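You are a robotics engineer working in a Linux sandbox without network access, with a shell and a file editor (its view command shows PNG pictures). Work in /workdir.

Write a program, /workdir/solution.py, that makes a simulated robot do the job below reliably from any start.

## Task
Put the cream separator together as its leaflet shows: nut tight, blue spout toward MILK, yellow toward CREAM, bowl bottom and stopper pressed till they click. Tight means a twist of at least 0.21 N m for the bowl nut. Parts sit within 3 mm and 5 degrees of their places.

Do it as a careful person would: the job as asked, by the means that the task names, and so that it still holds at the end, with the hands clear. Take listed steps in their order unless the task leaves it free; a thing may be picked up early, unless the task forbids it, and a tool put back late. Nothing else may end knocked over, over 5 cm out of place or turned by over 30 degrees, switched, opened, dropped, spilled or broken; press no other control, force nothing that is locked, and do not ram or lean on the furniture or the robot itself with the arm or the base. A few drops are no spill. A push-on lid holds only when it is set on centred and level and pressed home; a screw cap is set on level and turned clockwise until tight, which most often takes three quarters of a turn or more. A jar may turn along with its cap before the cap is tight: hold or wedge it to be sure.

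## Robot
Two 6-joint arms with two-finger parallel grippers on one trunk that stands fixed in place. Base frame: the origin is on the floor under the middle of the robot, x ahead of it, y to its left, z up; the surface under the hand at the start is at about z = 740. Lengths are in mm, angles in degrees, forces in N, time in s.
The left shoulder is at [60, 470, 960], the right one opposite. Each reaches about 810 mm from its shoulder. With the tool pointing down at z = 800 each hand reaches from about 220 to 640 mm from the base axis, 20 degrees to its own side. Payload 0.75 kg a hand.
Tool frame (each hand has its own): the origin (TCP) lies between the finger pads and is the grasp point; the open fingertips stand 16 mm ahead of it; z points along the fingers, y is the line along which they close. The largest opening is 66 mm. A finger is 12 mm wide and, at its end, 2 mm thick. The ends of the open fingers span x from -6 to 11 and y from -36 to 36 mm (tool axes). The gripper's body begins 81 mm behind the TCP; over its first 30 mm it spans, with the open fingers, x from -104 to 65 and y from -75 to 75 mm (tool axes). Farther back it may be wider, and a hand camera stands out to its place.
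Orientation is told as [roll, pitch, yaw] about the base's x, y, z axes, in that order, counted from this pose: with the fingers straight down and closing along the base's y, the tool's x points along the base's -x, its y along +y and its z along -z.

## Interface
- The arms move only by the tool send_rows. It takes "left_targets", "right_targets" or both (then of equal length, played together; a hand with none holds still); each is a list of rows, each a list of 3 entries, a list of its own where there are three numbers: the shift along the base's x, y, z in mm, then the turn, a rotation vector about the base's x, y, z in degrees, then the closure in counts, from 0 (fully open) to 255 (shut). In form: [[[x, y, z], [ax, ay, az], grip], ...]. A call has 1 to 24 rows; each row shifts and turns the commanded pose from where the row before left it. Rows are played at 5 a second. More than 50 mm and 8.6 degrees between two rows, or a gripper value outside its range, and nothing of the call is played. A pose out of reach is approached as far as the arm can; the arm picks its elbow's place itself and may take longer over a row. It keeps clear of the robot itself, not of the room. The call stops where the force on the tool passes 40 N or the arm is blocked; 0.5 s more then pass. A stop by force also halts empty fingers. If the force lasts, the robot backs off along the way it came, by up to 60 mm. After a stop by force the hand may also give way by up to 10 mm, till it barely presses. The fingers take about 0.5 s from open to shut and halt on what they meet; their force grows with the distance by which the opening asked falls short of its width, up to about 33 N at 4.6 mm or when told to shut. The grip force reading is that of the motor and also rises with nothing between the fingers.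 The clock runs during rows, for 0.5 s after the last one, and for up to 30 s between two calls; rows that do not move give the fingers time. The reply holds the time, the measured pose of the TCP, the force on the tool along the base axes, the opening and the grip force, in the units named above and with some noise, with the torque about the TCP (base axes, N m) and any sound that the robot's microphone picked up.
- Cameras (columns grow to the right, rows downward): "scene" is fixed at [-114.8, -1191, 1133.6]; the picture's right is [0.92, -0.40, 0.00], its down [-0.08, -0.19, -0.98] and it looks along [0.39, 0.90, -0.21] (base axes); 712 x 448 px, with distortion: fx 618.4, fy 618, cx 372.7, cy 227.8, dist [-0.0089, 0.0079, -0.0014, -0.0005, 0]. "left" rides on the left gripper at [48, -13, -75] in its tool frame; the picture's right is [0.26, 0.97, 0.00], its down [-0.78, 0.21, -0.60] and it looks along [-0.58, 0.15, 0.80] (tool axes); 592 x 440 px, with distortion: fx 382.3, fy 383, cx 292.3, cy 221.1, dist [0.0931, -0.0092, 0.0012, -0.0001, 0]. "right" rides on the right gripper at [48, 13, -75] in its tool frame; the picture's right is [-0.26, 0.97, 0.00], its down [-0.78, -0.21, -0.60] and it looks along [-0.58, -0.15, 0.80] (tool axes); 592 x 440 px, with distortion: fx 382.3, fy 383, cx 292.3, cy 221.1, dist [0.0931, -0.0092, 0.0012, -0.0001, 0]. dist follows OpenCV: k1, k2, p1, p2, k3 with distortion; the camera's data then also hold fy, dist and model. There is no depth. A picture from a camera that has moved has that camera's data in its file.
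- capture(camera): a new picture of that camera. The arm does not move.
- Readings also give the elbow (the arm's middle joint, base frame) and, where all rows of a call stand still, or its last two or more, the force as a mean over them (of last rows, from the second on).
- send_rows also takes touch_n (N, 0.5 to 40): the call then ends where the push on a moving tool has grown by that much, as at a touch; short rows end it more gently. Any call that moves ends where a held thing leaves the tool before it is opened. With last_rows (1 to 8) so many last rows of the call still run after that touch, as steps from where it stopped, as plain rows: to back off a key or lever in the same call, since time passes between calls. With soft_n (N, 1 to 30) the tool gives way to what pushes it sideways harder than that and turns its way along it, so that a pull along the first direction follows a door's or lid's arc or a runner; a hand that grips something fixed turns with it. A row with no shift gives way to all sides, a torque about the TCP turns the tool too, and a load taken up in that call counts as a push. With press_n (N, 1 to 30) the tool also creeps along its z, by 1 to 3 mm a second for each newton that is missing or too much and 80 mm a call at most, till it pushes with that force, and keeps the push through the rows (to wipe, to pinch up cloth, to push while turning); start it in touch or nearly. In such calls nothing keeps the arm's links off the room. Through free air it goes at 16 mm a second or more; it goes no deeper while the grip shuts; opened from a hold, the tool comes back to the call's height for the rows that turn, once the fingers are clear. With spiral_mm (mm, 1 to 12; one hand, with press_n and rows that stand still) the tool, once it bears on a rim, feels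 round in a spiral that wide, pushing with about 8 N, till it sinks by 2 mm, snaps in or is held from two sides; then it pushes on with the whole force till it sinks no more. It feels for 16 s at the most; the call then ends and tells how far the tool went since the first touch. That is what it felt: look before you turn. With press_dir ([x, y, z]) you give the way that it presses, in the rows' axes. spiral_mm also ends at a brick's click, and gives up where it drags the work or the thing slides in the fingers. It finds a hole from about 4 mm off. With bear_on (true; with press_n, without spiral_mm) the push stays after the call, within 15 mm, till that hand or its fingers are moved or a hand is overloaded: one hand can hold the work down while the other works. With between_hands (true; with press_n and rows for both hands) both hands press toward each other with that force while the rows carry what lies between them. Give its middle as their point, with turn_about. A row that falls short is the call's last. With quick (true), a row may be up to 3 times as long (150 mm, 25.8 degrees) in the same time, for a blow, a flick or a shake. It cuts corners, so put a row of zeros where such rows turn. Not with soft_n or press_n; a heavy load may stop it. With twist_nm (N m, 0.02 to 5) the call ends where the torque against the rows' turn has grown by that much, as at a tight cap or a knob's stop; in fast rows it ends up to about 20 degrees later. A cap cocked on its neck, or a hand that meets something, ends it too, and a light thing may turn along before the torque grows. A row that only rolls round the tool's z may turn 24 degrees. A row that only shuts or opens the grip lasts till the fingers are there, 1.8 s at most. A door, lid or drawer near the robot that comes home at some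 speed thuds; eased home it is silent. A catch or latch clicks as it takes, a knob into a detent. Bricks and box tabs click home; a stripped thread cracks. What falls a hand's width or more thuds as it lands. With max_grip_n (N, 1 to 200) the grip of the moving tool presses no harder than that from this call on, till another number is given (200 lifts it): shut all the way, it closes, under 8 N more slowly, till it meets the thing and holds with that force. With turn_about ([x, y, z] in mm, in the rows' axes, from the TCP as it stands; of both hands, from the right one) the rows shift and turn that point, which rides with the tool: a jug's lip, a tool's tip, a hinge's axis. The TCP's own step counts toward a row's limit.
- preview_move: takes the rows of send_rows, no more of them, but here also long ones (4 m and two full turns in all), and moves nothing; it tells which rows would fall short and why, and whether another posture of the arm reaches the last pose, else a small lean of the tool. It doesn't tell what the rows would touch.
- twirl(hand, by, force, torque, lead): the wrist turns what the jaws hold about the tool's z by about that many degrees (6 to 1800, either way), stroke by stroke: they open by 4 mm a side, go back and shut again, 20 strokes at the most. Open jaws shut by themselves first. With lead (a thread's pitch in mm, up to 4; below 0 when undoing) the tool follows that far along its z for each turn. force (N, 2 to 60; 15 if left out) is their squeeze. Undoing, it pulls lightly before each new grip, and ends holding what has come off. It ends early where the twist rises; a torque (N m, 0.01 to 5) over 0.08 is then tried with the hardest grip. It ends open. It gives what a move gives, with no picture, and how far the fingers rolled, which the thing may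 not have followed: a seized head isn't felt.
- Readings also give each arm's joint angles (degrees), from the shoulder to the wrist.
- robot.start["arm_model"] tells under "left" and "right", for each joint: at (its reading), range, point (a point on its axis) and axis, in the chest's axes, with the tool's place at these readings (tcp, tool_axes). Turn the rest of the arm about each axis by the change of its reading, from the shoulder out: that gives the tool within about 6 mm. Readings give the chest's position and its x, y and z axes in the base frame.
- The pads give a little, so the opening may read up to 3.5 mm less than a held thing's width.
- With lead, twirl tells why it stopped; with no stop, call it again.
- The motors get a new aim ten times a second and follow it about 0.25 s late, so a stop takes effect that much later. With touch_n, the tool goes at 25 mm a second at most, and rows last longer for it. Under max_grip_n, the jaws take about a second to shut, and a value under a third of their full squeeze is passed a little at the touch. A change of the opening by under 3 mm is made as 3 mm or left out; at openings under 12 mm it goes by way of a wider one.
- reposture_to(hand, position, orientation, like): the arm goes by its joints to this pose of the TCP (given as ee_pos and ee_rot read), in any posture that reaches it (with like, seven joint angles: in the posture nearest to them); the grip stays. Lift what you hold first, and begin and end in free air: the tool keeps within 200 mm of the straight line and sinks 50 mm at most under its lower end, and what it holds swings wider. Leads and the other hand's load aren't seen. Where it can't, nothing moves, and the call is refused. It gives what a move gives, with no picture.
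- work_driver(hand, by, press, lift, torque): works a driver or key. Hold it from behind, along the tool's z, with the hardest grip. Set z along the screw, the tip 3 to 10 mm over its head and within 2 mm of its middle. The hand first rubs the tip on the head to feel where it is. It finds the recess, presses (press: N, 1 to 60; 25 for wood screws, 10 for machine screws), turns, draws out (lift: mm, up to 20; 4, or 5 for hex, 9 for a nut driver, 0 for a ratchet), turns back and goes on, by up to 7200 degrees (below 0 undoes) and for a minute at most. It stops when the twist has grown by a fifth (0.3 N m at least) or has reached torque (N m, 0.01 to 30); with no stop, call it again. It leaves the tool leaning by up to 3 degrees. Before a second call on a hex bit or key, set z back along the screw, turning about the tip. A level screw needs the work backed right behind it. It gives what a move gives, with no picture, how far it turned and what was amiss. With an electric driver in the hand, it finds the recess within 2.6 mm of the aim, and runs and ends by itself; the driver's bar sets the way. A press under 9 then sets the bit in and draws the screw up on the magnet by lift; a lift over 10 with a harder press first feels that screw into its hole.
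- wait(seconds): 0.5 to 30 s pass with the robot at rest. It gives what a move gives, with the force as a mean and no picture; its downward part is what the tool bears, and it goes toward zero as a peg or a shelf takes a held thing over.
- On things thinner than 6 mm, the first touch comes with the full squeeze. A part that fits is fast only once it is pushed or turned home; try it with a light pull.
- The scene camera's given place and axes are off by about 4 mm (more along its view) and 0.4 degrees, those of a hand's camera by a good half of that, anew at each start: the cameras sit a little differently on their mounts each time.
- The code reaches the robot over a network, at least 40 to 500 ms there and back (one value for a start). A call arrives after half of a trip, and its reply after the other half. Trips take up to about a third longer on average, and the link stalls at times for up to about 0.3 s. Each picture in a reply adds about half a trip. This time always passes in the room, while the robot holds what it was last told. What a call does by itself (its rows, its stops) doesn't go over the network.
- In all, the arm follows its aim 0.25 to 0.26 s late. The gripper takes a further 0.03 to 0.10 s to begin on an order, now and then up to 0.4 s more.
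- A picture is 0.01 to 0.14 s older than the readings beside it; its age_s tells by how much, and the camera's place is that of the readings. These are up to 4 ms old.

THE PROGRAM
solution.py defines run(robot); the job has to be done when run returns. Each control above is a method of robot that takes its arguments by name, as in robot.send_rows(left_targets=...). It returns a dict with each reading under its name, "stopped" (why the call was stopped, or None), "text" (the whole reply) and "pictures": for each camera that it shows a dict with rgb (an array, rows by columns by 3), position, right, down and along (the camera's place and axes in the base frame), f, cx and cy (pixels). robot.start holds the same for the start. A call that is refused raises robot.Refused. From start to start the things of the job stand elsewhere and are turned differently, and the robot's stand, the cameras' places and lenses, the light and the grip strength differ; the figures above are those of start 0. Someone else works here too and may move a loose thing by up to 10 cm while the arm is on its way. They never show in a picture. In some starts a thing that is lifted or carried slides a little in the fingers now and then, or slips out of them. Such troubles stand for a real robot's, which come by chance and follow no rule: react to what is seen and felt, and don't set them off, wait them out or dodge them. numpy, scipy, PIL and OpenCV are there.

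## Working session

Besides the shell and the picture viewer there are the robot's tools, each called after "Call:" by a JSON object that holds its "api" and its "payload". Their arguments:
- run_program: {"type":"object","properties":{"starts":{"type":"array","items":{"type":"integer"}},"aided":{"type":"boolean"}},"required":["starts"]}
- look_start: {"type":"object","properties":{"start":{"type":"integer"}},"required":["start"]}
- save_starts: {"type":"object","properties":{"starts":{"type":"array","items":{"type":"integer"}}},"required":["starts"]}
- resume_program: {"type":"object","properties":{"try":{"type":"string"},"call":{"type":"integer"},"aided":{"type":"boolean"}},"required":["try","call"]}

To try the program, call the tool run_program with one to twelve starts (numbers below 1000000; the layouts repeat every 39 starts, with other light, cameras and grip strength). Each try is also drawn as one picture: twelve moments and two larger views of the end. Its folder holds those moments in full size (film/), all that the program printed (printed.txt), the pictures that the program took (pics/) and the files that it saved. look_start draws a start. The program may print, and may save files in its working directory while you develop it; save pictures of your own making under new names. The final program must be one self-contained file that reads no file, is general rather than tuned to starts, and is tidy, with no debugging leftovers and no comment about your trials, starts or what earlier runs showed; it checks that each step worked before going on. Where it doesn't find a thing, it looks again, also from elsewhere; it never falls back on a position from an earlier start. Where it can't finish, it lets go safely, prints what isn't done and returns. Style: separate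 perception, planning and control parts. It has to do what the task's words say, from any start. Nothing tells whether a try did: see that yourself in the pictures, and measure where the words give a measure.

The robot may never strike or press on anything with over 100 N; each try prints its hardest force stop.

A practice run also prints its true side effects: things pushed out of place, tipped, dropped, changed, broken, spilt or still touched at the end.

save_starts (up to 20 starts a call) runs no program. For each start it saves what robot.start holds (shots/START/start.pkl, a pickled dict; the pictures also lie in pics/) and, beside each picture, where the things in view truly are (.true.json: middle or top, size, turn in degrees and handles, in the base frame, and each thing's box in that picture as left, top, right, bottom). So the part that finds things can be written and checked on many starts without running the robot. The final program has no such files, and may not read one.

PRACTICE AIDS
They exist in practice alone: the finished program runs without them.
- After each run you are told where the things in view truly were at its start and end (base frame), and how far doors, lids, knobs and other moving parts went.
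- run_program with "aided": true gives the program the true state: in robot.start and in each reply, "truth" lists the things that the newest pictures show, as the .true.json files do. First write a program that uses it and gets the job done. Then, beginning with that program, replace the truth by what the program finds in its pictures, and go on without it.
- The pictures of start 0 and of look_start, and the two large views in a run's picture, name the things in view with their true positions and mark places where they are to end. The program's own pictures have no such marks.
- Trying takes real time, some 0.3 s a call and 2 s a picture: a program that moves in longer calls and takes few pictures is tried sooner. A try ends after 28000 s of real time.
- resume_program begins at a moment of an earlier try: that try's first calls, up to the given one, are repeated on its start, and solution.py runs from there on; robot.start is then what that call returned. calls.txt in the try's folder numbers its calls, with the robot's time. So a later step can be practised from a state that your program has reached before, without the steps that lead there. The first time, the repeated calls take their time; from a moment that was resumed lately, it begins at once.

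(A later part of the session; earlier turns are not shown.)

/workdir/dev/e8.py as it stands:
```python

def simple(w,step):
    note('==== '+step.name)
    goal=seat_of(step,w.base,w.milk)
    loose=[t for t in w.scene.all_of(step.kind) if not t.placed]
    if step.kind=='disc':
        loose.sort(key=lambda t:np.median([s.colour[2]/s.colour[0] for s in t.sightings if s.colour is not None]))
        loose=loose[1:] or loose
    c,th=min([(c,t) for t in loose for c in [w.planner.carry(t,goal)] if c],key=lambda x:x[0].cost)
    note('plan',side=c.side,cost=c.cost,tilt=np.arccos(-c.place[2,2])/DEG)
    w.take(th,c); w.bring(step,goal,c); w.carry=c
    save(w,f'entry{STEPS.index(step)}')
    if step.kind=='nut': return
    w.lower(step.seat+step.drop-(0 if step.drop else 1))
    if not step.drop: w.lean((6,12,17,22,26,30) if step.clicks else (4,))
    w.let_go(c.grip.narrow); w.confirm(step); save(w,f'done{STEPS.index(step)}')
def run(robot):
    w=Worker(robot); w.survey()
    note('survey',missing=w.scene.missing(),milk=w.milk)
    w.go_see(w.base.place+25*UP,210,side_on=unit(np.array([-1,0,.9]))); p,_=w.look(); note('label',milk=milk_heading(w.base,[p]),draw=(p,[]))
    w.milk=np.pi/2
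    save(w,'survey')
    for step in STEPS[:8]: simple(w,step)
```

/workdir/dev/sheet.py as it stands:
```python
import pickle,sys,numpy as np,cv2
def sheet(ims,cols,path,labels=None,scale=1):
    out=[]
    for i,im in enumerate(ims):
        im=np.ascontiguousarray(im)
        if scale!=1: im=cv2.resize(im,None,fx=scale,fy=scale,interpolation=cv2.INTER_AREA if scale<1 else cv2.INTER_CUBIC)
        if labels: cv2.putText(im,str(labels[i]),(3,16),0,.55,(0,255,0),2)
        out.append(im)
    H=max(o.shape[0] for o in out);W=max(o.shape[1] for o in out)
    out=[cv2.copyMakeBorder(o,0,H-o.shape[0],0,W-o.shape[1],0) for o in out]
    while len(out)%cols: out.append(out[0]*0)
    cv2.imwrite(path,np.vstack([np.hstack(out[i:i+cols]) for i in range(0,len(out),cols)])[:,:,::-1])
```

```bash
cd /workdir; cut -c1-260 runs/013*/notes.txt
```

```text
[24] survey missing=[] milk=None
[27] label milk=None
[27] checkpoint survey call=27 t=78.23
[27] ==== bowl bottom 
[27] plan side=right cost=0.00 tilt=0.00
[29] before grip n=4 s=0.74 share=0.72 fresh=True
[34] at grip miss=[ 0.18  1.04  0.07  0.39  0.18 -0.3 ]
[35] closed miss=[ 0.28  1.67 -0.33  0.48  0.13 -0.49] opening=19.40 width=19.80 f=[-1.8 -2.7  0.1]
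[37] in hand support=0.73 share=0.49 moved=[-0.01  1.14 -0.06  0.31 -0.15  0.  ] opening=19.40
[39] in hand support=0.69 share=0.49 moved=[ 0.02 -0.    0.03 -0.   -0.03  0.  ] opening=19.40
[40] down z=89.99 miss=[-0.1  -0.04 -1.09  0.19  0.02 -0.  ] f=[ 0.8  0.3 -1.5]
[41] entry miss=[ 0.06  0.44  0.4   0.27 -0.05  0.01] f=[-0.3  0.3 -0.9]
[41] checkpoint entry0 call=41 t=94.47
[42] in z=76.95 miss=[-0.31  0.13  0.16 -0.08  0.04  0.13] f=[ 0.5  0.6 -1. ]
[43] in z=68.00 miss=[ 0.25  0.72  2.01 -0.   -0.03  0.16] f=[-0.8  1.2  8.2]
[44] push F=6 at=[ 0.18  0.78 70.    0.07  0.04  0.16] f=[1.1 1.3 8.6] tq=[-0.1, 0.0, 0.0] qslack=[ 0.04  0.95  0.73 -0.16 -0.04  0.08] q=[40.49 32.43 79.77  1.99 69.18 -2.61]
[45] push F=12 at=[ 0.15  0.71 70.01 -0.   -0.03  0.26] f=[ 0.4 -0.4 13.5] tq=[0.01, -0.12, 0.01] qslack=[-0.05  1.81  1.15 -0.   -0.06  0.02] q=[40.54 32.41 79.79  1.88 69.17 -2.63]
[46] push F=17 at=[ 0.05  0.51 69.91 -0.   -0.03  0.26] f=[ 1.2  0.6 16.6] tq=[-0.02, 0.04, 0.02] qslack=[ 0.01  2.22  1.4  -0.15 -0.05  0.02] q=[40.53 32.38 79.87  1.88 69.12 -2.64]
[47] push F=22 at=[-0.04  0.31 69.91 -0.   -0.03  0.26] f=[ 0.5  1.7 20.2] tq=[-0.05, -0.03, -0.03] qslack=[ 0.01  2.63  1.71 -0.19 -0.1   0.02] q=[40.52 32.34 79.94  1.88 69.09 -2.65]
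[48] reply heard=snap
[48] push F=26 at=[-0.38  0.6  68.61  0.07 -0.1   0.27] f=[ 3.7  3.8 22.6] tq=[-0.12, 0.08, -0.03] qslack=[-0.05  2.9   1.76 -0.23  0.22 -0.03] q=[40.57 32.34 80.2   1.89 68.73 -2.62]
[54] placed support=0.67 share=0.72 off=[-0.03 -0.13  0.07  0.06 -0.07  0.  ]
[54] checkpoint done0 call=54 t=107.13
[54] ==== rubber ring 
[54] plan side=right cost=5.92 tilt=25.00
[56] before grip n=4 s=0.89 share=0.90 fresh=True
[61] at grip miss=[ 0.32 -0.04  0.5   0.04  0.13  0.09]
[62] closed miss=[ 0.04  1.4   0.62  0.15 -0.05  0.2 ] opening=3.30 width=5.10 f=[-1.  -1.8  1.6]
[64] in hand support=0.90 share=0.37 moved=[-0.07 -2.7   0.55 -0.16 -1.12  0.01] opening=3.20
[66] in hand support=0.82 share=0.38 moved=[-0.28  0.02 -0.77  0.93  0.87  0.  ] opening=3.20
[67] down z=167.99 miss=[-0.24  0.66  0.15  0.06  0.07  0.03] f=[0.5 0.1 1.5]
[68] down z=141.00 miss=[ 0.31 -0.16 -0.61 -0.14 -0.14 -0.12] f=[0.1 0.1 1.1]
[69] down z=119.00 miss=[ 0.06  0.07  0.19 -0.1  -0.09 -0.04] f=[-0.5  0.6  1.3]
[70] down z=97.00 miss=[ 0.25 -0.26  0.37 -0.06 -0.03  0.14] f=[-0.8  0.8  1.8]
[71] entry miss=[ 0.04 -0.6  -0.78 -0.03 -0.   -0.23] f=[0.5 0.8 1.6]
[71] checkpoint entry1 call=71 t=131.53
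[72] in z=87.50 miss=[-0.29  0.47 -0.26  0.05  0.06 -0.18] f=[-0.1  1.3  1.2]
[77] placed support=0.75 share=0.48 off=[ 0.19  0.1   0.07  0.03 -0.21  0.  ]
[77] checkpoint done1 call=77 t=137.95
[77] ==== first steel disc 
[77] plan side=right cost=1.20 tilt=10.00
[79] before grip n=8 s=0.83 share=0.89 fresh=True
[84] at grip miss=[ 0.67 -1.   -0.39  0.08  0.02 -0.03]
[85] closed miss=[ 0.88  1.42  0.05  0.01 -0.42  0.11] opening=25.80 width=27 f=[-3.1 -4.5  1.4]
[87] in hand support=0.80 share=0.69 moved=[ 1.46  1.8   0.55 -0.07 -0.67  0.  ] opening=25.80
[89] in hand support=0.74 share=0.69 moved=[ 0.05  0.04 -0.02  0.04 -0.09  0.  ] opening=25.80
[90] down z=167.99 miss=[-0.87  0.47 -0.21 -0.08 -0.02  0.09] f=[-0.1 -0.3  1.3]
[91] down z=141.00 miss=[-0.85 -0.19 -0.25 -0.12  0.21  0.3 ] f=[-0.1 -0.1  2.1]
[92] entry miss=[ 0.28  0.39  0.38  0.16 -0.08  0.13] f=[-0.1  0.7  1.4]
[92] checkpoint entry2 call=92 t=156.91
[93] in z=128.07 miss=[-0.78  0.09 -1.69 -0.31  0.02  0.21] f=[-0.1 -0.4  0.2]
[94] in z=120.26 miss=[-0.44  0.99  0.81  0.05  0.08  0.07] f=[ 0.9 -0.4  0.2]
[95] in z=112.44 miss=[-0.02  0.46  1.14  0.12  0.01  0.  ] f=[-0.3  0.3  0.8]
[96] in z=104.63 miss=[ 0.11  0.63 -0.46  0.21  0.09 -0.05] f=[-0.2 -0.4  1.3]
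[97] in z=96.81 miss=[-0.58  0.43  0.66  0.14  0.03  0.16] f=[1.2 0.5 1.4]
[98] in z=89.00 miss=[-0.03  0.69  1.2   0.15 -0.1   0.07] f=[-1.1 -0.8  5.4]
[99] push F=4 at=[ 0.07  0.68 90.19  0.15 -0.1   0.17] f=[2.  1.7 6.8] tq=[-0.12, 0.03, 0.04] qslack=[ 0.01  0.62  0.55 -0.05  0.2   0.12] q=[40.61 26.46 92.1   1.77 52.89 -2.44]
[105] placed support=0.69 share=0.68 off=[ 0.33 -0.12 -0.05 -0.14 -0.03 -0.  ]
[105] checkpoint done2 call=105 t=173.49
[105] ==== second steel disc 
[105] plan side=left cost=7.50 tilt=40.00
[108] before grip n=4 s=0.70 share=0.89 fresh=True
[113] at grip miss=[-0.82 -0.11 -0.83 -0.26  0.23  0.08]
[114] closed miss=[ 1.14 -1.17  1.33 -0.5  -0.09  0.08] opening=25.50 width=27 f=[-2.9  1.8  1.1]
[116] in hand support=0.71 share=0.84 moved=[ 1.21 -1.45 -0.5  -0.52 -0.01  0.  ] opening=25.50
[118] in hand support=0.75 share=0.84 moved=[ 0.06 -0.04 -0.03  0.09 -0.08 -0.  ] opening=25.50
[119] down z=167.99 miss=[-0.33 -1.   -1.58  0.13  0.01 -0.17] f=[ 4.5 -7.7 -1.8]
[120] down z=141.00 miss=[0.35 0.47 0.54 0.01 0.02 0.03] f=[ 4.6 -7.2 -0.8]
[122] entry miss=[-0.03  0.27 -0.16  0.05 -0.05  0.09] f=[-0.4  1.2  1.1]
[122] checkpoint entry3 call=122 t=201.12
[123] in z=127.67 miss=[-0.43 -0.58 -0.14 -0.17  0.27  0.06] f=[-0.4 -0.1  0.8]
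[124] in z=120.00 miss=[ 0.62 -0.39  2.65 -0.33  0.16  0.06] f=[-0.7 -0.4  2.4]
[125] in z=112.34 miss=[ 0.63 -0.2   1.11 -0.29  0.1   0.01] f=[-0.2 -0.3  1.3]
[126] in z=104.67 miss=[ 0.51 -0.26 -0.24 -0.17  0.09  0.07] f=[0.  0.1 2.2]
[127] in z=97.00 miss=[ 0.15 -0.41  0.64 -0.21 -0.03  0.02] f=[-0.3  0.6  3.8]
[128] push F=4 at=[ 0.15 -0.22 97.14 -0.21 -0.03  0.02] f=[ 3.6 -6.2  6.3] tq=[0.04, -0.03, -0.01] qslack=[-0.01  0.98  0.6   0.02  0.79 -0.01] q=[-59.46  57.93  40.81  -0.59  41.9   -2.  ]
[134] placed support=0.63 share=0.67 off=[ 0.44 -0.59 -0.48  0.16  0.05  0.  ]
[134] checkpoint done3 call=134 t=221.44
[134] ==== third steel disc 
[134] plan side=left cost=7.57 tilt=40.00
[136] before grip n=10 s=0.63 share=0.89 fresh=True
[141] at grip miss=[ 0.68 -0.16 -0.03 -0.21  0.04  0.06]
[142] closed miss=[ 1.95 -0.89  1.31 -0.34 -0.18  0.19] opening=25.80 width=27 f=[-2.3  1.6  2.6]
[144] in hand support=0.72 share=0.81 moved=[ 1.57  0.16 -0.17  0.01 -0.04 -0.  ] opening=25.80
[146] in hand support=0.76 share=0.81 moved=[ 0.05 -0.06  0.01 -0.1  -0.15  0.  ] opening=25.80
[147] down z=167.99 miss=[ 0.47  0.96 -6.41  0.47  0.36  0.15] f=[-2.6  4.6 -0.5]
[148] down z=141.00 miss=[ 0.98  0.22 -1.03 -0.07  0.09  0.35] f=[ 5.3 -7.9 -0.8]
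[149] entry miss=[-0.18 -0.07  0.57  0.02 -0.04  0.07] f=[ 4.8 -8.   0. ]
[149] checkpoint entry4 call=149 t=244.83
[150] in z=128.30 miss=[-0.71 -0.08 -0.82 -0.11 -0.03 -0.  ] f=[ 0.9 -1.7  1.2]
[151] in z=120.54 miss=[ 0.16  0.34 -0.21  0.1   0.2  -0.07] f=[-0.1 -0.3 -0.2]
[152] in z=112.77 miss=[ 0.1   0.19  1.87  0.06  0.08 -0.11] f=[-0.3  0.3  0.7]
[153] in z=105.00 miss=[ 0.11 -0.37  2.04 -0.02  0.02 -0.12] f=[ 0.8 -0.5  1.4]
[154] push F=4 at=[  0.11  -0.   105.73   0.1    0.01  -0.06] f=[ 0.8 -1.8  4.4] tq=[-0.12, -0.12, -0.02] qslack=[ 0.02  0.88  0.67 -0.14  0.7   0.13] q=[-59.41  58.26  38.53  -0.72  44.05  -1.81]
[160] placed support=0.61 share=0.71 off=[ 0.38 -0.32  0.17  0.21  0.    0.  ]
[160] checkpoint done4 call=160 t=262.14
[160] ==== brass disc 
[160] plan side=left cost=7.60 tilt=40.00
[162] before grip n=8 s=0.71 share=0.90 fresh=True
[169] at grip miss=[ 0.87 -0.89 -0.2   0.01  0.03  0.09]
[170] closed miss=[ 1.94 -0.85  2.63 -0.28 -0.33 -0.02] opening=25.50 width=27 f=[ 1.5 -0.9  0.1]
[172] in hand support=0.74 share=0.84 moved=[ 1.88 -0.98  0.82  0.19 -0.29 -0.  ] opening=25.50
[174] in hand support=0.76 share=0.84 moved=[ 0.14 -0.18 -0.03 -0.31 -0.31  0.  ] opening=25.50
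[175] down z=167.99 miss=[ 0.85 -0.09 -0.04 -0.18 -0.13 -0.01] f=[ 1.1 -1.5  1.4]
[176] down z=141.00 miss=[ 0.97  1.14 -3.82  0.36 -0.05  0.04] f=[ 1.9 -3.6  0.6]
[177] entry miss=[0.49 0.42 0.4  0.15 0.09 0.15] f=[ 4.9 -8.3 -0.4]
[177] checkpoint entry5 call=177 t=287.40
[178] in z=128.26 miss=[ 0.25 -0.63  3.89 -0.23 -0.07  0.08] f=[ 3.6 -5.2 -1.2]
[179] push F=4 at=[ -1.85   1.98 130.1    0.69   0.54   0.18] f=[-2.6  4.6  0.2] tq=[-0.11, -0.02, -0.01] qslack=[ 0.05  0.84  1.07 -0.06 -0.64  0.21] q=[-59.55  56.89  36.07  -0.25  48.89  -2.39]
[185] placed support=0.63 share=0.65 off=[ 0.05  0.37 -0.14  0.2   0.15 -0.  ]
[185] checkpoint done5 call=185 t=296.72
[185] ==== bowl hood 
[185] plan side=right cost=2.37 tilt=20.00
[188] before grip n=14 s=0.72 share=0.63 fresh=True
[193] at grip miss=[-0.21 -0.18 -0.12 -0.08 -0.09 -0.08]
[194] closed miss=[ 1.67  2.01  0.57  0.53 -0.61 -0.03] opening=35.80 width=36 f=[ 0.2 -1.   3.6]
[196] in hand support=0.69 share=0.55 moved=[ 2.51  2.    0.25  0.19 -0.94  0.01] opening=35.70
[198] in hand support=0.68 share=0.54 moved=[ 0.05 -0.01 -0.02 -0.02 -0.04  0.  ] opening=35.70
[199] down z=167.98 miss=[-0.73 -0.57  0.44  0.2   0.14 -0.09] f=[0.5 0.5 0. ]
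[200] down z=142.00 miss=[-0.67 -1.55 -1.28 -0.05  0.18 -0.05] f=[1.  0.3 0.7]
[201] down z=120.00 miss=[ 0.57 -1.15 -1.21 -0.03 -0.35  0.12] f=[-0.3  0.3  0.1]
[202] down z=98.00 miss=[ 0.33 -0.48 -0.26 -0.21  0.02  0.12] f=[-0.1  0.3  0.1]
[204] entry miss=[ 0.68  0.41 -0.34  0.07 -0.13  0.18] f=[-2.6 -2.5 -1.4]
[204] checkpoint entry6 call=204 t=328.52
[205] in z=86.58 miss=[ 0.42 -0.6   0.78 -0.13 -0.17  0.33] f=[ 0.6 -0.4  1. ]
[206] in z=81.00 miss=[ 0.1   0.6   1.27  0.16 -0.19  0.12] f=[-2.8 -2.8  7.4]
[207] push F=4 at=[ 0.13  0.56 82.26  0.22 -0.13  0.15] f=[1.3 0.5 7.4] tq=[-0.12, -0.12, -0.09] qslack=[ 0.07  0.63  0.59 -0.21  0.42  0.18] q=[ 40.53  18.34 100.12   2.03  42.78  -2.59]
[213] placed support=0.74 share=0.56 off=[ 0.32 -0.59  0.14 -0.01 -0.11  0.  ]
[213] checkpoint done6 call=213 t=345.21
[213] ==== bowl nut 
[213] plan side=right cost=1.14 tilt=10.00
[215] before grip n=10 s=0.59 share=1.00 fresh=True
[222] at grip miss=[-0.15 -0.01 -0.5   0.02 -0.05 -0.  ]
[223] closed miss=[-0.13  0.01 -0.09  0.04 -0.15 -0.  ] opening=31.00 width=31.60 f=[ 5.3  2.9 -0.4]
[225] in hand support=0.48 share=0.75 moved=[ 0.74 -0.08 -0.69 -0.85 -0.53  0.01] opening=31.00
[227] in hand support=0.47 share=0.75 moved=[-0.22 -0.34  0.49 -0.32 -0.13  0.  ] opening=31.00
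[228] down z=167.98 miss=[-2.07  1.03 -0.13 -0.02  0.07  0.1 ] f=[0.4 0.1 0.8]
[229] entry miss=[-0.39 -0.41 -0.85 -0.1   0.15  0.11] f=[1.  1.2 1.8]
[229] checkpoint entry7 call=229 t=364.22
```

```bash
cd /workdir
cat > dev/ns.py <<'E'
import sys,glob,cv2,os
from sheet import sheet
d=glob.glob(f'/workdir/runs/{sys.argv[1]}*')[0]; fs=[]
for a in sys.argv[2:]: fs+=sorted(glob.glob(f'{d}/n{int(a):04d}*.jpg')) if a.isdigit() else sorted(glob.glob(f'{d}/n*{a}*.jpg'))
n=len(fs); sheet([cv2.imread(f)[:,:,::-1] for f in fs],min(n,3 if n<10 else 4),'/workdir/pics/ns.png',[os.path.basename(f)[1:-4] for f in fs],1 if n<7 else .8 if n<10 else .65)
E
python dev/ns.py 013 27 64 77 215 225 227
```

```text
(no output)
```

View /workdir/pics/ns.png

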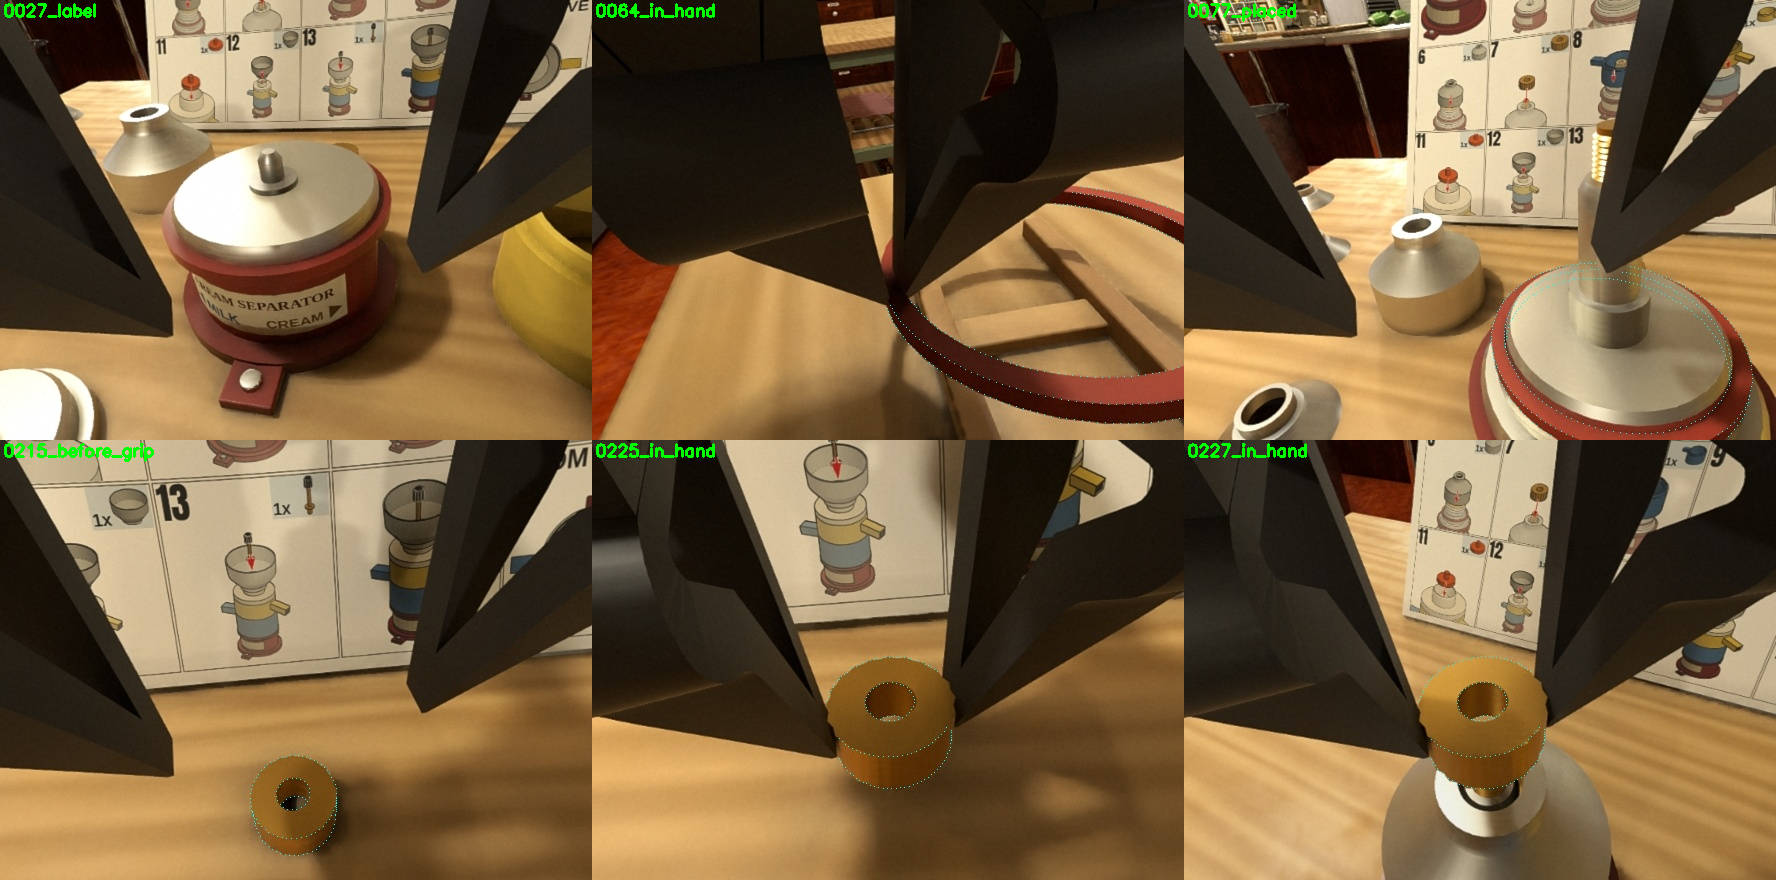

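```bash
cd /workdir; wc -l src/*.py dev/*.py
```

```text
   241 src/10_geometry.py
   137 src/15_shapes.py
   228 src/20_pictures.py
   266 src/25_scene.py
   346 src/30_planning.py
    45 src/35_job.py
   191 src/50_control.py
   201 src/60_skills.py
    97 dev/ba.py
    42 dev/base0.py
    27 dev/e1.py
    20 dev/e2.py
    22 dev/e3.py
    25 dev/e4.py
    28 dev/e5.py
    29 dev/e6.py
    19 dev/e7.py
    23 dev/e8.py
     9 dev/err.py
    31 dev/err2.py
    33 dev/err3.py
    34 dev/fing.py
    62 dev/fing2.py
    13 dev/fr.py
    64 dev/geo.py
    51 dev/harness.py
    16 dev/kin.py
    11 dev/lay.py
    10 dev/lay2.py
    36 dev/lib.py
     5 dev/ns.py
    14 dev/ov.py
    28 dev/prof.py
    26 dev/rect.py
    23 dev/rz.py
    12 dev/sheet.py
     4 dev/show.py
    10 dev/t1.py
    30 dev/t10.py
    19 dev/t11.py
     9 dev/t12.py
    24 dev/t13.py
     8 dev/t14.py
    16 dev/t15.py
    11 dev/t16.py
    27 dev/t2.py
    13 dev/t3.py
    20 dev/t4.py
    23 dev/t5.py
    12 dev/t6.py
    34 dev/t7.py
    23 dev/t8.py
    10 dev/t9.py
    20 dev/top.py
  2778 total
```

```bash
cd /workdir; cat src/10_geometry.py src/15_shapes.py
```

```text
import itertools
from dataclasses import dataclass, field
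from functools import cache, cached_property

import cv2
import numpy as np
from scipy import fft, ndimage, special
from scipy.spatial.transform import Rotation

DEG = np.pi / 180
UP = np.array([0.0, 0.0, 1.0])
TABLE = 740.0
HANDS = ("right", "left")


class Trouble(Exception):
    """A step did not work out; the text says what was seen or felt."""


# ======================================================================================
# Geometry: poses are 4 x 4 matrices in mm, angles are radians
# ======================================================================================

def unit(v):
    return v / np.maximum(np.linalg.norm(v, axis=-1, keepdims=True), 1e-12)


def turn(axis, angle):
    """Rotation about coordinate axis 0, 1 or 2; the angle may be an array."""
    angle = np.asarray(angle, float)
    i, j = (axis + 1) % 3, (axis + 2) % 3
    m = np.zeros(angle.shape + (4, 4))
    m[..., axis, axis] = m[..., 3, 3] = 1
    m[..., i, i] = m[..., j, j] = np.cos(angle)
    m[..., j, i] = np.sin(angle)
    m[..., i, j] = -m[..., j, i]
    return m


def pose(position=(0, 0, 0), rotation=None):
    m = np.eye(4)
    m[:3, 3] = position
    if rotation is not None:
        m[:3, :3] = rotation[:3, :3]
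    return m


def shift(x=0.0, y=0.0, z=0.0):
    return pose((x, y, z))


def from_rotvec(v):
    return Rotation.from_rotvec(v).as_matrix()


def to_rotvec(m):
    return Rotation.from_matrix(m[..., :3, :3]).as_rotvec()


def small_pose(twist):
    return pose(twist[:3], from_rotvec(twist[3:]))


def inverse(m):
    return np.linalg.inv(m)


def apply(m, points):
    return points @ np.swapaxes(m[..., :3, :3], -1, -2) + (m[:3, 3] if m.ndim == 2 else m[..., None, :3, 3])


def nudged(m, twist):
    """The pose shifted, and turned about its own origin, along the outer axes; the twist may be a stack."""
    twist = np.asarray(twist, float)
    moved = np.tile(m, twist.shape[:-1] + (1, 1))
    moved[..., :3, :3] = from_rotvec(twist[..., 3:]) @ m[:3, :3]
    moved[..., :3, 3] += twist[..., :3]
    return moved


def twist_grid(x=0, y=0, z=0, about_x=0, about_y=0, about_z=0):
    """All twists that combine the given values."""
    return np.stack(np.meshgrid(x, y, z, about_x, about_y, about_z), axis=-1).reshape(-1, 6).astype(float)


def spread(across, up, tilt, spin=0.001):
    """The size of a twist's six parts, from mm and degrees."""
    return np.array([across, across, up, tilt * DEG, tilt * DEG, spin * DEG])


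def steps(reach, step):
    return np.arange(-round(reach / step), round(reach / step) + 1) * step


def difference(a, b):
    """The twist that nudges b onto a."""
    return np.r_[a[:3, 3] - b[:3, 3], to_rotvec(a[:3, :3] @ b[:3, :3].T)]


def aimed(m, axis):
    """The pose turned the shortest way so that its z lies along the axis."""
    normal = np.cross(m[:3, 2], axis)
    angle = np.arctan2(np.linalg.norm(normal), m[:3, 2] @ axis)
    return nudged(m, np.r_[0, 0, 0, unit(normal) * angle])


def lean(m):
    return np.arccos(np.clip(m[2, 2], -1, 1))


def heading(v):
    return np.arctan2(v[1], v[0])


def wrap(angle):
    return (angle + np.pi) % (2 * np.pi) - np.pi


def orthonormal(m):
    u, _, v = np.linalg.svd(m)
    return u @ v


def pointing_down(yaw=0.0, tilt=0.0):
    """A hand that faces along yaw, with its fingers tilted from straight down towards that side."""
    return turn(2, yaw) @ turn(1, np.pi - tilt)


# ======================================================================================
# Arm model
# ======================================================================================

FINGERTIPS = shift(4.0, 0.0, 16.0)


class ArmModel:
    """Kinematics of one arm: as its motors read it, and corrected by what its camera has seen.

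    The hand frame has the tool's axes and its origin midway between the fingertips' ends. The errors are:
    shift (3) and tilt (2) of the arm's foot, joint zeros (6), sag of three joints, and the hand's seat (6).
    """

    SPREAD = np.r_[8, 8, 6, np.array([0.6, 0.6, 0.7, 1, 1, 2.5, 2.5, 2.5, 0.3, 0.3, 0.3]) * DEG,
                   0.7, 0.7, 0.7, np.full(3, 0.3 * DEG)]
    SAGGING = [1, 2, 4]

    def __init__(self, description, chest):
        points = np.array(description["point"]) + chest
        upper = points[3] - points[1]
        self.shoulder = points[1]
        self.upper = np.linalg.norm(upper)
        self.fore = np.linalg.norm(points[5] - points[3])
        self.tool = np.linalg.norm(description["tcp"] + chest - points[5])
        ahead = unit((points[5] - points[1]) * [1, 1, 0])
        self.crank = np.arctan2(upper @ ahead, upper[2]) - description["at"][1] * DEG
        self.limits = np.delete(np.array(description["range"]), 2, axis=0) * DEG
        self.errors = np.zeros(len(self.SPREAD))

    def frames(self, q):
        """The frames of the six joints and of the tool, as read."""
        waist = pose(self.shoulder) @ turn(2, q[..., 0])
        shoulder = waist @ turn(1, q[..., 1])
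        upper = shift(self.upper * np.sin(self.crank), 0, self.upper * np.cos(self.crank))
        elbow = shoulder @ upper @ turn(1, q[..., 2])
        forearm = elbow @ shift(z=self.fore) @ turn(2, q[..., 3])
        wrist = forearm @ turn(1, q[..., 4])
        flange = wrist @ turn(2, q[..., 5])
        return waist, shoulder, elbow, forearm, wrist, flange, flange @ shift(z=self.tool)

    def read_pose(self, q):
        return self.frames(q)[-1]

    def read_joints(self, tool):
        """Joint angles for tool poses, with the elbow up and the wrist bent down; NaN out of reach."""
        wrist = tool[..., :3, 3] - self.tool * tool[..., :3, 2] - self.shoulder
        out, span = np.hypot(wrist[..., 0], wrist[..., 1]), np.linalg.norm(wrist, axis=-1)
        slope = np.arctan2(out, wrist[..., 2])
        with np.errstate(invalid="ignore"):
            upper = slope - np.arccos((span ** 2 + self.upper ** 2 - self.fore ** 2) / (2 * span * self.upper))
            fore = slope + np.arccos((span ** 2 + self.fore ** 2 - self.upper ** 2) / (2 * span * self.fore))
        waist = np.arctan2(wrist[..., 1], wrist[..., 0])
        m = turn(1, -fore) @ turn(2, -waist) @ tool
        return np.stack([waist, upper - self.crank, fore - upper + self.crank,
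                         np.arctan2(m[..., 1, 2], m[..., 0, 2]), np.arccos(np.clip(m[..., 2, 2], -1, 1)),
                         np.arctan2(m[..., 2, 1], -m[..., 2, 0])], axis=-1)

    def loads(self, q):
        """Gravity's torque on shoulder, elbow and wrist, each as a share of about its largest."""
        upper, fore = np.sin(q[..., 1] + self.crank), q[..., 1] + q[..., 2]
        hand = np.sin(fore) * np.cos(q[..., 4]) + np.cos(fore) * np.sin(q[..., 4]) * np.cos(q[..., 3])
        return np.stack([upper + 0.65 * np.sin(fore) + 0.15 * hand, np.sin(fore) + 0.25 * hand, hand], axis=-1)

    def _slack(self, q):
        slack = np.zeros(q.shape) + self.errors[5:11]
        slack[..., self.SAGGING] += self.errors[11:14] * self.loads(q)
        return slack

    def _ends(self):
        foot = pose(self.shoulder) @ small_pose(np.r_[self.errors[:5], 0]) @ pose(-self.shoulder)
        return foot, FINGERTIPS @ small_pose(self.errors[14:])

    def hand_pose(self, q):
        """Where the hand truly is at these readings."""
        foot, seat = self._ends()
        return foot @ self.read_pose(q + self._slack(q)) @ seat

    def joints(self, hand):
        """The readings at which the hand is truly at these poses."""
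        foot, seat = self._ends()
        q = self.read_joints(inverse(foot) @ hand @ inverse(seat))
        return q - self._slack(q)

    def joint_twists(self, q):
        """Per joint: the motion of the point at the base frame's origin, and the turn, per radian."""
        frames = self.frames(q)
        axes = np.stack([f[..., :3, k] for f, k in zip(frames, (2, 1, 1, 2, 1, 2))], axis=-2)
        points = np.stack([f[..., :3, 3] for f in frames[:6]], axis=-2)
        return np.concatenate([np.cross(points, axes), axes], axis=-1)

    def jacobian(self, q, point):
        twists = self.joint_twists(q)
        return np.c_[twists[:, :3] + np.cross(twists[:, 3:], point), twists[:, 3:]].T

    def error_twists(self, q):
        """The same for each of the model's errors, for a stack of postures."""
        joints, hand = self.joint_twists(q + self._slack(q)), self.hand_pose(q)
        twists = np.zeros((len(q), len(self.errors), 6))
        twists[:, :3, :3] = np.eye(3)
        twists[:, 3:5] = np.c_[np.cross(self.shoulder, np.eye(3)[:2]), np.eye(3)[:2]]
        twists[:, 5:11] = joints
        twists[:, 11:14] = joints[:, self.SAGGING] * self.loads(q)[..., None]
        axes = np.swapaxes(hand[:, :3, :3], 1, 2)
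        twists[:, 14:17, :3] = axes
        twists[:, 17:] = np.concatenate([np.cross(hand[:, None, :3, 3], axes), axes], axis=-1)
        return twists

    def room(self, q):
        """The least angle left to a joint's end, to the stretched elbow or to the straight wrist."""
        low, high = self.limits.T.copy()
        low[2], low[4] = self.crank + 8 * DEG, 8 * DEG
        return np.nan_to_num(np.minimum(q - low, high - q).min(axis=-1), nan=-1.0)


# ======================================================================================
# The parts' shapes
# ======================================================================================

def top_edges(block):
    """The two long edges and the outer end of a block's top."""
    x0, x1, y0, y1, _, top0, top1 = block
    corners = [(x0, y0, top0), (x1, y0, top1), (x1, y1, top1), (x0, y1, top0)]
    return list(zip(corners, corners[1:]))


class Shape:
    """A body of revolution about z, with blocks that stand out from it.

    The outline runs (radius, height) up the inside and down the outside. Soft corners show no edge in a picture.
    A block is (from x, to x, from y, to y, bottom, top at the first x, top at the second x).
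    """

    def __init__(self, outline=(), soft=(), blocks=(), edges=()):
        self.outline = np.array(list(outline) + list(outline[:1]), float).reshape(-1, 2)
        self.rims = [corner for corner in outline if corner[0] > 0 and corner not in soft]
        self.blocks = list(blocks)
        self.edges = np.array(list(edges) + [e for block in blocks for e in top_edges(block)], float)
        self.radius = max([r for r, _ in outline] + [np.hypot(b[1], b[3]) for b in blocks], default=0.0)
        self.height = max([z for _, z in outline] + [b[5] for b in blocks], default=0.0)

    def hides(self, points, eye):
        """Whether the round body lies between each point and the eye."""
        ray = unit(eye - points)
        start, run = self.outline[:-1], np.diff(self.outline, axis=0)
        flat = run[:, 1] == 0
        aa, ab, bb = ((u[:, :2] * v[:, :2]).sum(1, keepdims=True)
                      for u, v in ((ray, ray), (ray, points), (points, points)))
        slope = run[:, 0] / np.where(flat, 1, run[:, 1])
        radius, growth = start[:, 0] + slope * (points[:, 2:] - start[:, 1]), slope * ray[:, 2:]
        a, b, c = aa - growth ** 2, ab - radius * growth, bb - radius ** 2
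        with np.errstate(all="ignore"):
            t = (start[:, 1] - points[:, 2:]) / ray[:, 2:]
            share = (np.sqrt(aa * t * t + 2 * ab * t + bb) - start[:, 0]) / run[:, 0]
            hit = flat & (t > 0.6) & (share > 0) & (share < 1)
            root = np.sqrt(b * b - a * c)
            for t in ((root - b) / a, (-root - b) / a):
                share = (points[:, 2:] + t * ray[:, 2:] - start[:, 1]) / run[:, 1]
                hit |= ~flat & (t > 0.6) & (share > 0) & (share < 1) & (root > 0.5 * np.abs(a))
        return hit.any(axis=1)

    def contour(self, eye, step, rims=True, edges=True):
        """Points and directions, about a step apart, of the edges that show from the eye."""
        points, directions, lines = [np.zeros((0, 3))], [np.zeros((0, 3))], list(self.edges) if edges else []
        if rims:
            for r, z in self.rims:
                angles = np.linspace(0, 2 * np.pi, max(12, int(2 * np.pi * r / step)), endpoint=False)
                points.append(np.c_[r * np.cos(angles), r * np.sin(angles), np.full(len(angles), z)])
                directions.append(np.c_[-np.sin(angles), np.cos(angles), 0 * angles])
            for (r0, z0), (r1, z1) in zip(self.outline, self.outline[1:]):
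                if z0 - z1 > 2:
                    grazing = (r0 + (r1 - r0) * (eye[2] - z0) / (z1 - z0)) / max(np.hypot(*eye[:2]), 1e-6)
                    if abs(grazing) < 1:
                        lines += [apply(turn(2, heading(eye) + side * np.arccos(grazing)),
                                        np.array([[r0, 0, z0], [r1, 0, z1]])) for side in (-1, 1)]
        for a, b in lines:
            count = max(2, int(np.linalg.norm(b - a) / step))
            points.append(a + (np.arange(count)[:, None] + 0.5) / count * (b - a))
            directions.append(np.tile(unit(b - a), (count, 1)))
        points, directions = np.vstack(points), np.vstack(directions)
        seen = ~self.hides(points, eye)
        return points[seen], directions[seen]

    def distance(self, points):
        """How far points are from the body; below zero inside it."""
        nearest = np.full(points.shape[:-1], np.inf)
        if len(self.outline):
            place = np.stack([np.hypot(points[..., 0], points[..., 1]), points[..., 2] + self.MARGIN])
            cells = np.clip(np.rint(place / self.CELL).astype(int).T, 0, np.array(self._field.shape) - 1).T
            nearest = self._field[cells[0], cells[1]] + np.abs(place - cells * self.CELL).max(axis=0)
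        for x0, x1, y0, y1, bottom, *tops in self.blocks:
            corners = np.array([[x0, y0, bottom], [x1, y1, max(tops)]])
            beyond = np.maximum(corners.min(axis=0) - points, points - corners.max(axis=0))
            nearest = np.minimum(nearest, np.linalg.norm(np.maximum(beyond, 0), axis=-1)
                                 + np.minimum(beyond.max(axis=-1), 0))
        return nearest

    CELL, MARGIN = 0.25, 40.0

    @cached_property
    def _field(self):
        solid = np.zeros((int((self.radius + self.MARGIN) / self.CELL),
                          int((self.height + 2 * self.MARGIN) / self.CELL)), np.uint8)
        cv2.fillPoly(solid, [np.rint((self.outline[:, ::-1] + [self.MARGIN, 0]) / self.CELL).astype(np.int32)], 1)
        return self.CELL * (ndimage.distance_transform_edt(1 - solid) - ndimage.distance_transform_edt(solid))


def spout_shape(height):
    return Shape([(51.5, height - 11), (45.8, height - 11), (45.8, height), (49.1, height), (50.1, height - 7),
                  (54.9, height - 7), (54.9, 0), (51.5, 0)],
                 blocks=[(55, 102, -11, 11, height - 35, height - 15, height - 20)])


SHAPES = {
    "base": Shape([(0, 83), (3, 83), (5.7, 78.8), (5.7, 68.9), (11.9, 68.9), (11.9, 66), (48, 66), (50.1, 61.7),
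                   (50.1, 57.9), (55.9, 57.9), (55.9, 51.9), (49.9, 51.9), (49.9, 8), (59.9, 8), (59.9, 0), (0, 0)],
                  soft=[(50.1, 61.7)], blocks=[(60, 78, -12, 12, 0, 6, 6), (-60, -78, -12, 12, 0, 6, 6)]),
    "bottom": Shape([(0, 92), (4.9, 92), (5.8, 89), (5.8, 76.2), (8, 76.2), (9.9, 72), (9.9, 35), (13.5, 35),
                     (13.5, 19), (35.8, 19), (37.7, 16), (37.7, 8), (43, 8), (43, 0), (0, 0)]),
    "ring": Shape([(38.3, 0), (38.3, 4.8), (43.4, 4.8), (43.4, 0)]),
    "disc": Shape([(10.4, 14), (10.4, 22), (13.5, 22), (13.5, 14), (17, 14), (32.9, 0), (30.8, 0)]),
    "hood": Shape([(10.6, 57), (10.6, 65), (18, 65), (18, 54.3), (41.9, 33.9), (41.9, 0), (38.6, 0), (38.6, 31)]),
    "nut": Shape([(6.1, 0), (6.1, 14), (15.8, 14), (15.8, 0)]),
    "blue": spout_shape(65),
    "yellow": spout_shape(53),
    "chamber": Shape([(4.7, 0), (4.7, 12.9), (25.4, 12.9), (25.4, 39), (27.1, 39), (28.5, 12.9), (55, 12.9), (55, 0)]),
    "float": Shape([(0, 24), (5.9, 24), (5.9, 9.7), (22, 9.7), (22, 0), (0, 0)]),
    "can": Shape([(6.4, 0), (6.4, 26.5), (8.9, 29.8), (11, 29.8), (11, 15.8), (39.9, 15.8), (62.4, 41), (62.4, 78),
                  (64.9, 78), (64.9, 42.9), (42.6, 15.4), (34.1, 11), (34.1, 0)],
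                 soft=[(62.4, 41), (64.9, 42.9), (42.6, 15.4)]),
    "stopper": Shape([(0, 88), (7.8, 88), (9.2, 86.5), (9.2, 68), (4, 68), (4, 19), (10.7, 19), (10.7, 15.7),
                      (6, 15.7), (6, 3), (4.5, 0), (0, 0)], soft=[(9.2, 86.5), (6, 3)]),
    "holder": Shape([(6.6, 0), (6.6, 22), (24, 22), (24, 0)]),
    "leaflet": Shape(blocks=[(15 * k, 195, -215, 215, 0, 30 * k + 25, 30 * k + 25) for k in range(9)]),
    "rest": Shape([(0, 8), (60, 8), (60, 0), (0, 0)]),
}


def finger_shape(opening):
    """The fingers' edges that stand out against the background, in the hand frame."""
    edges = np.array([[(5.4, 2.9, -1.5), (11.8, 15.9, -32.7)], [(2.9, 0, 0), (-4.1, -0.1, -0.3)],
                      [(-5.7, 0.2, -3), (-24.5, 5.4, -55)]]) + [0, opening / 2, 0]
    return Shape(edges=[edge * [1, side, 1] for side in (-1, 1) for edge in edges])


def finger_corners(opening):
    """For each finger, the corners of its tip and of its root, in the hand frame."""
    tip = [(-4.6, 0, 0), (4.6, 0, 0), (4.6, 2, 0), (-4.6, 2, 0)]
    root = [(-26.7, 6, -61), (18.6, 0, -66), (18.6, 29.8, -66), (-26.7, 25, -61)]
    return np.array([(np.array([tip, root]) + [0, opening / 2, 0]) * [1, side, 1] for side in (-1, 1)])
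```

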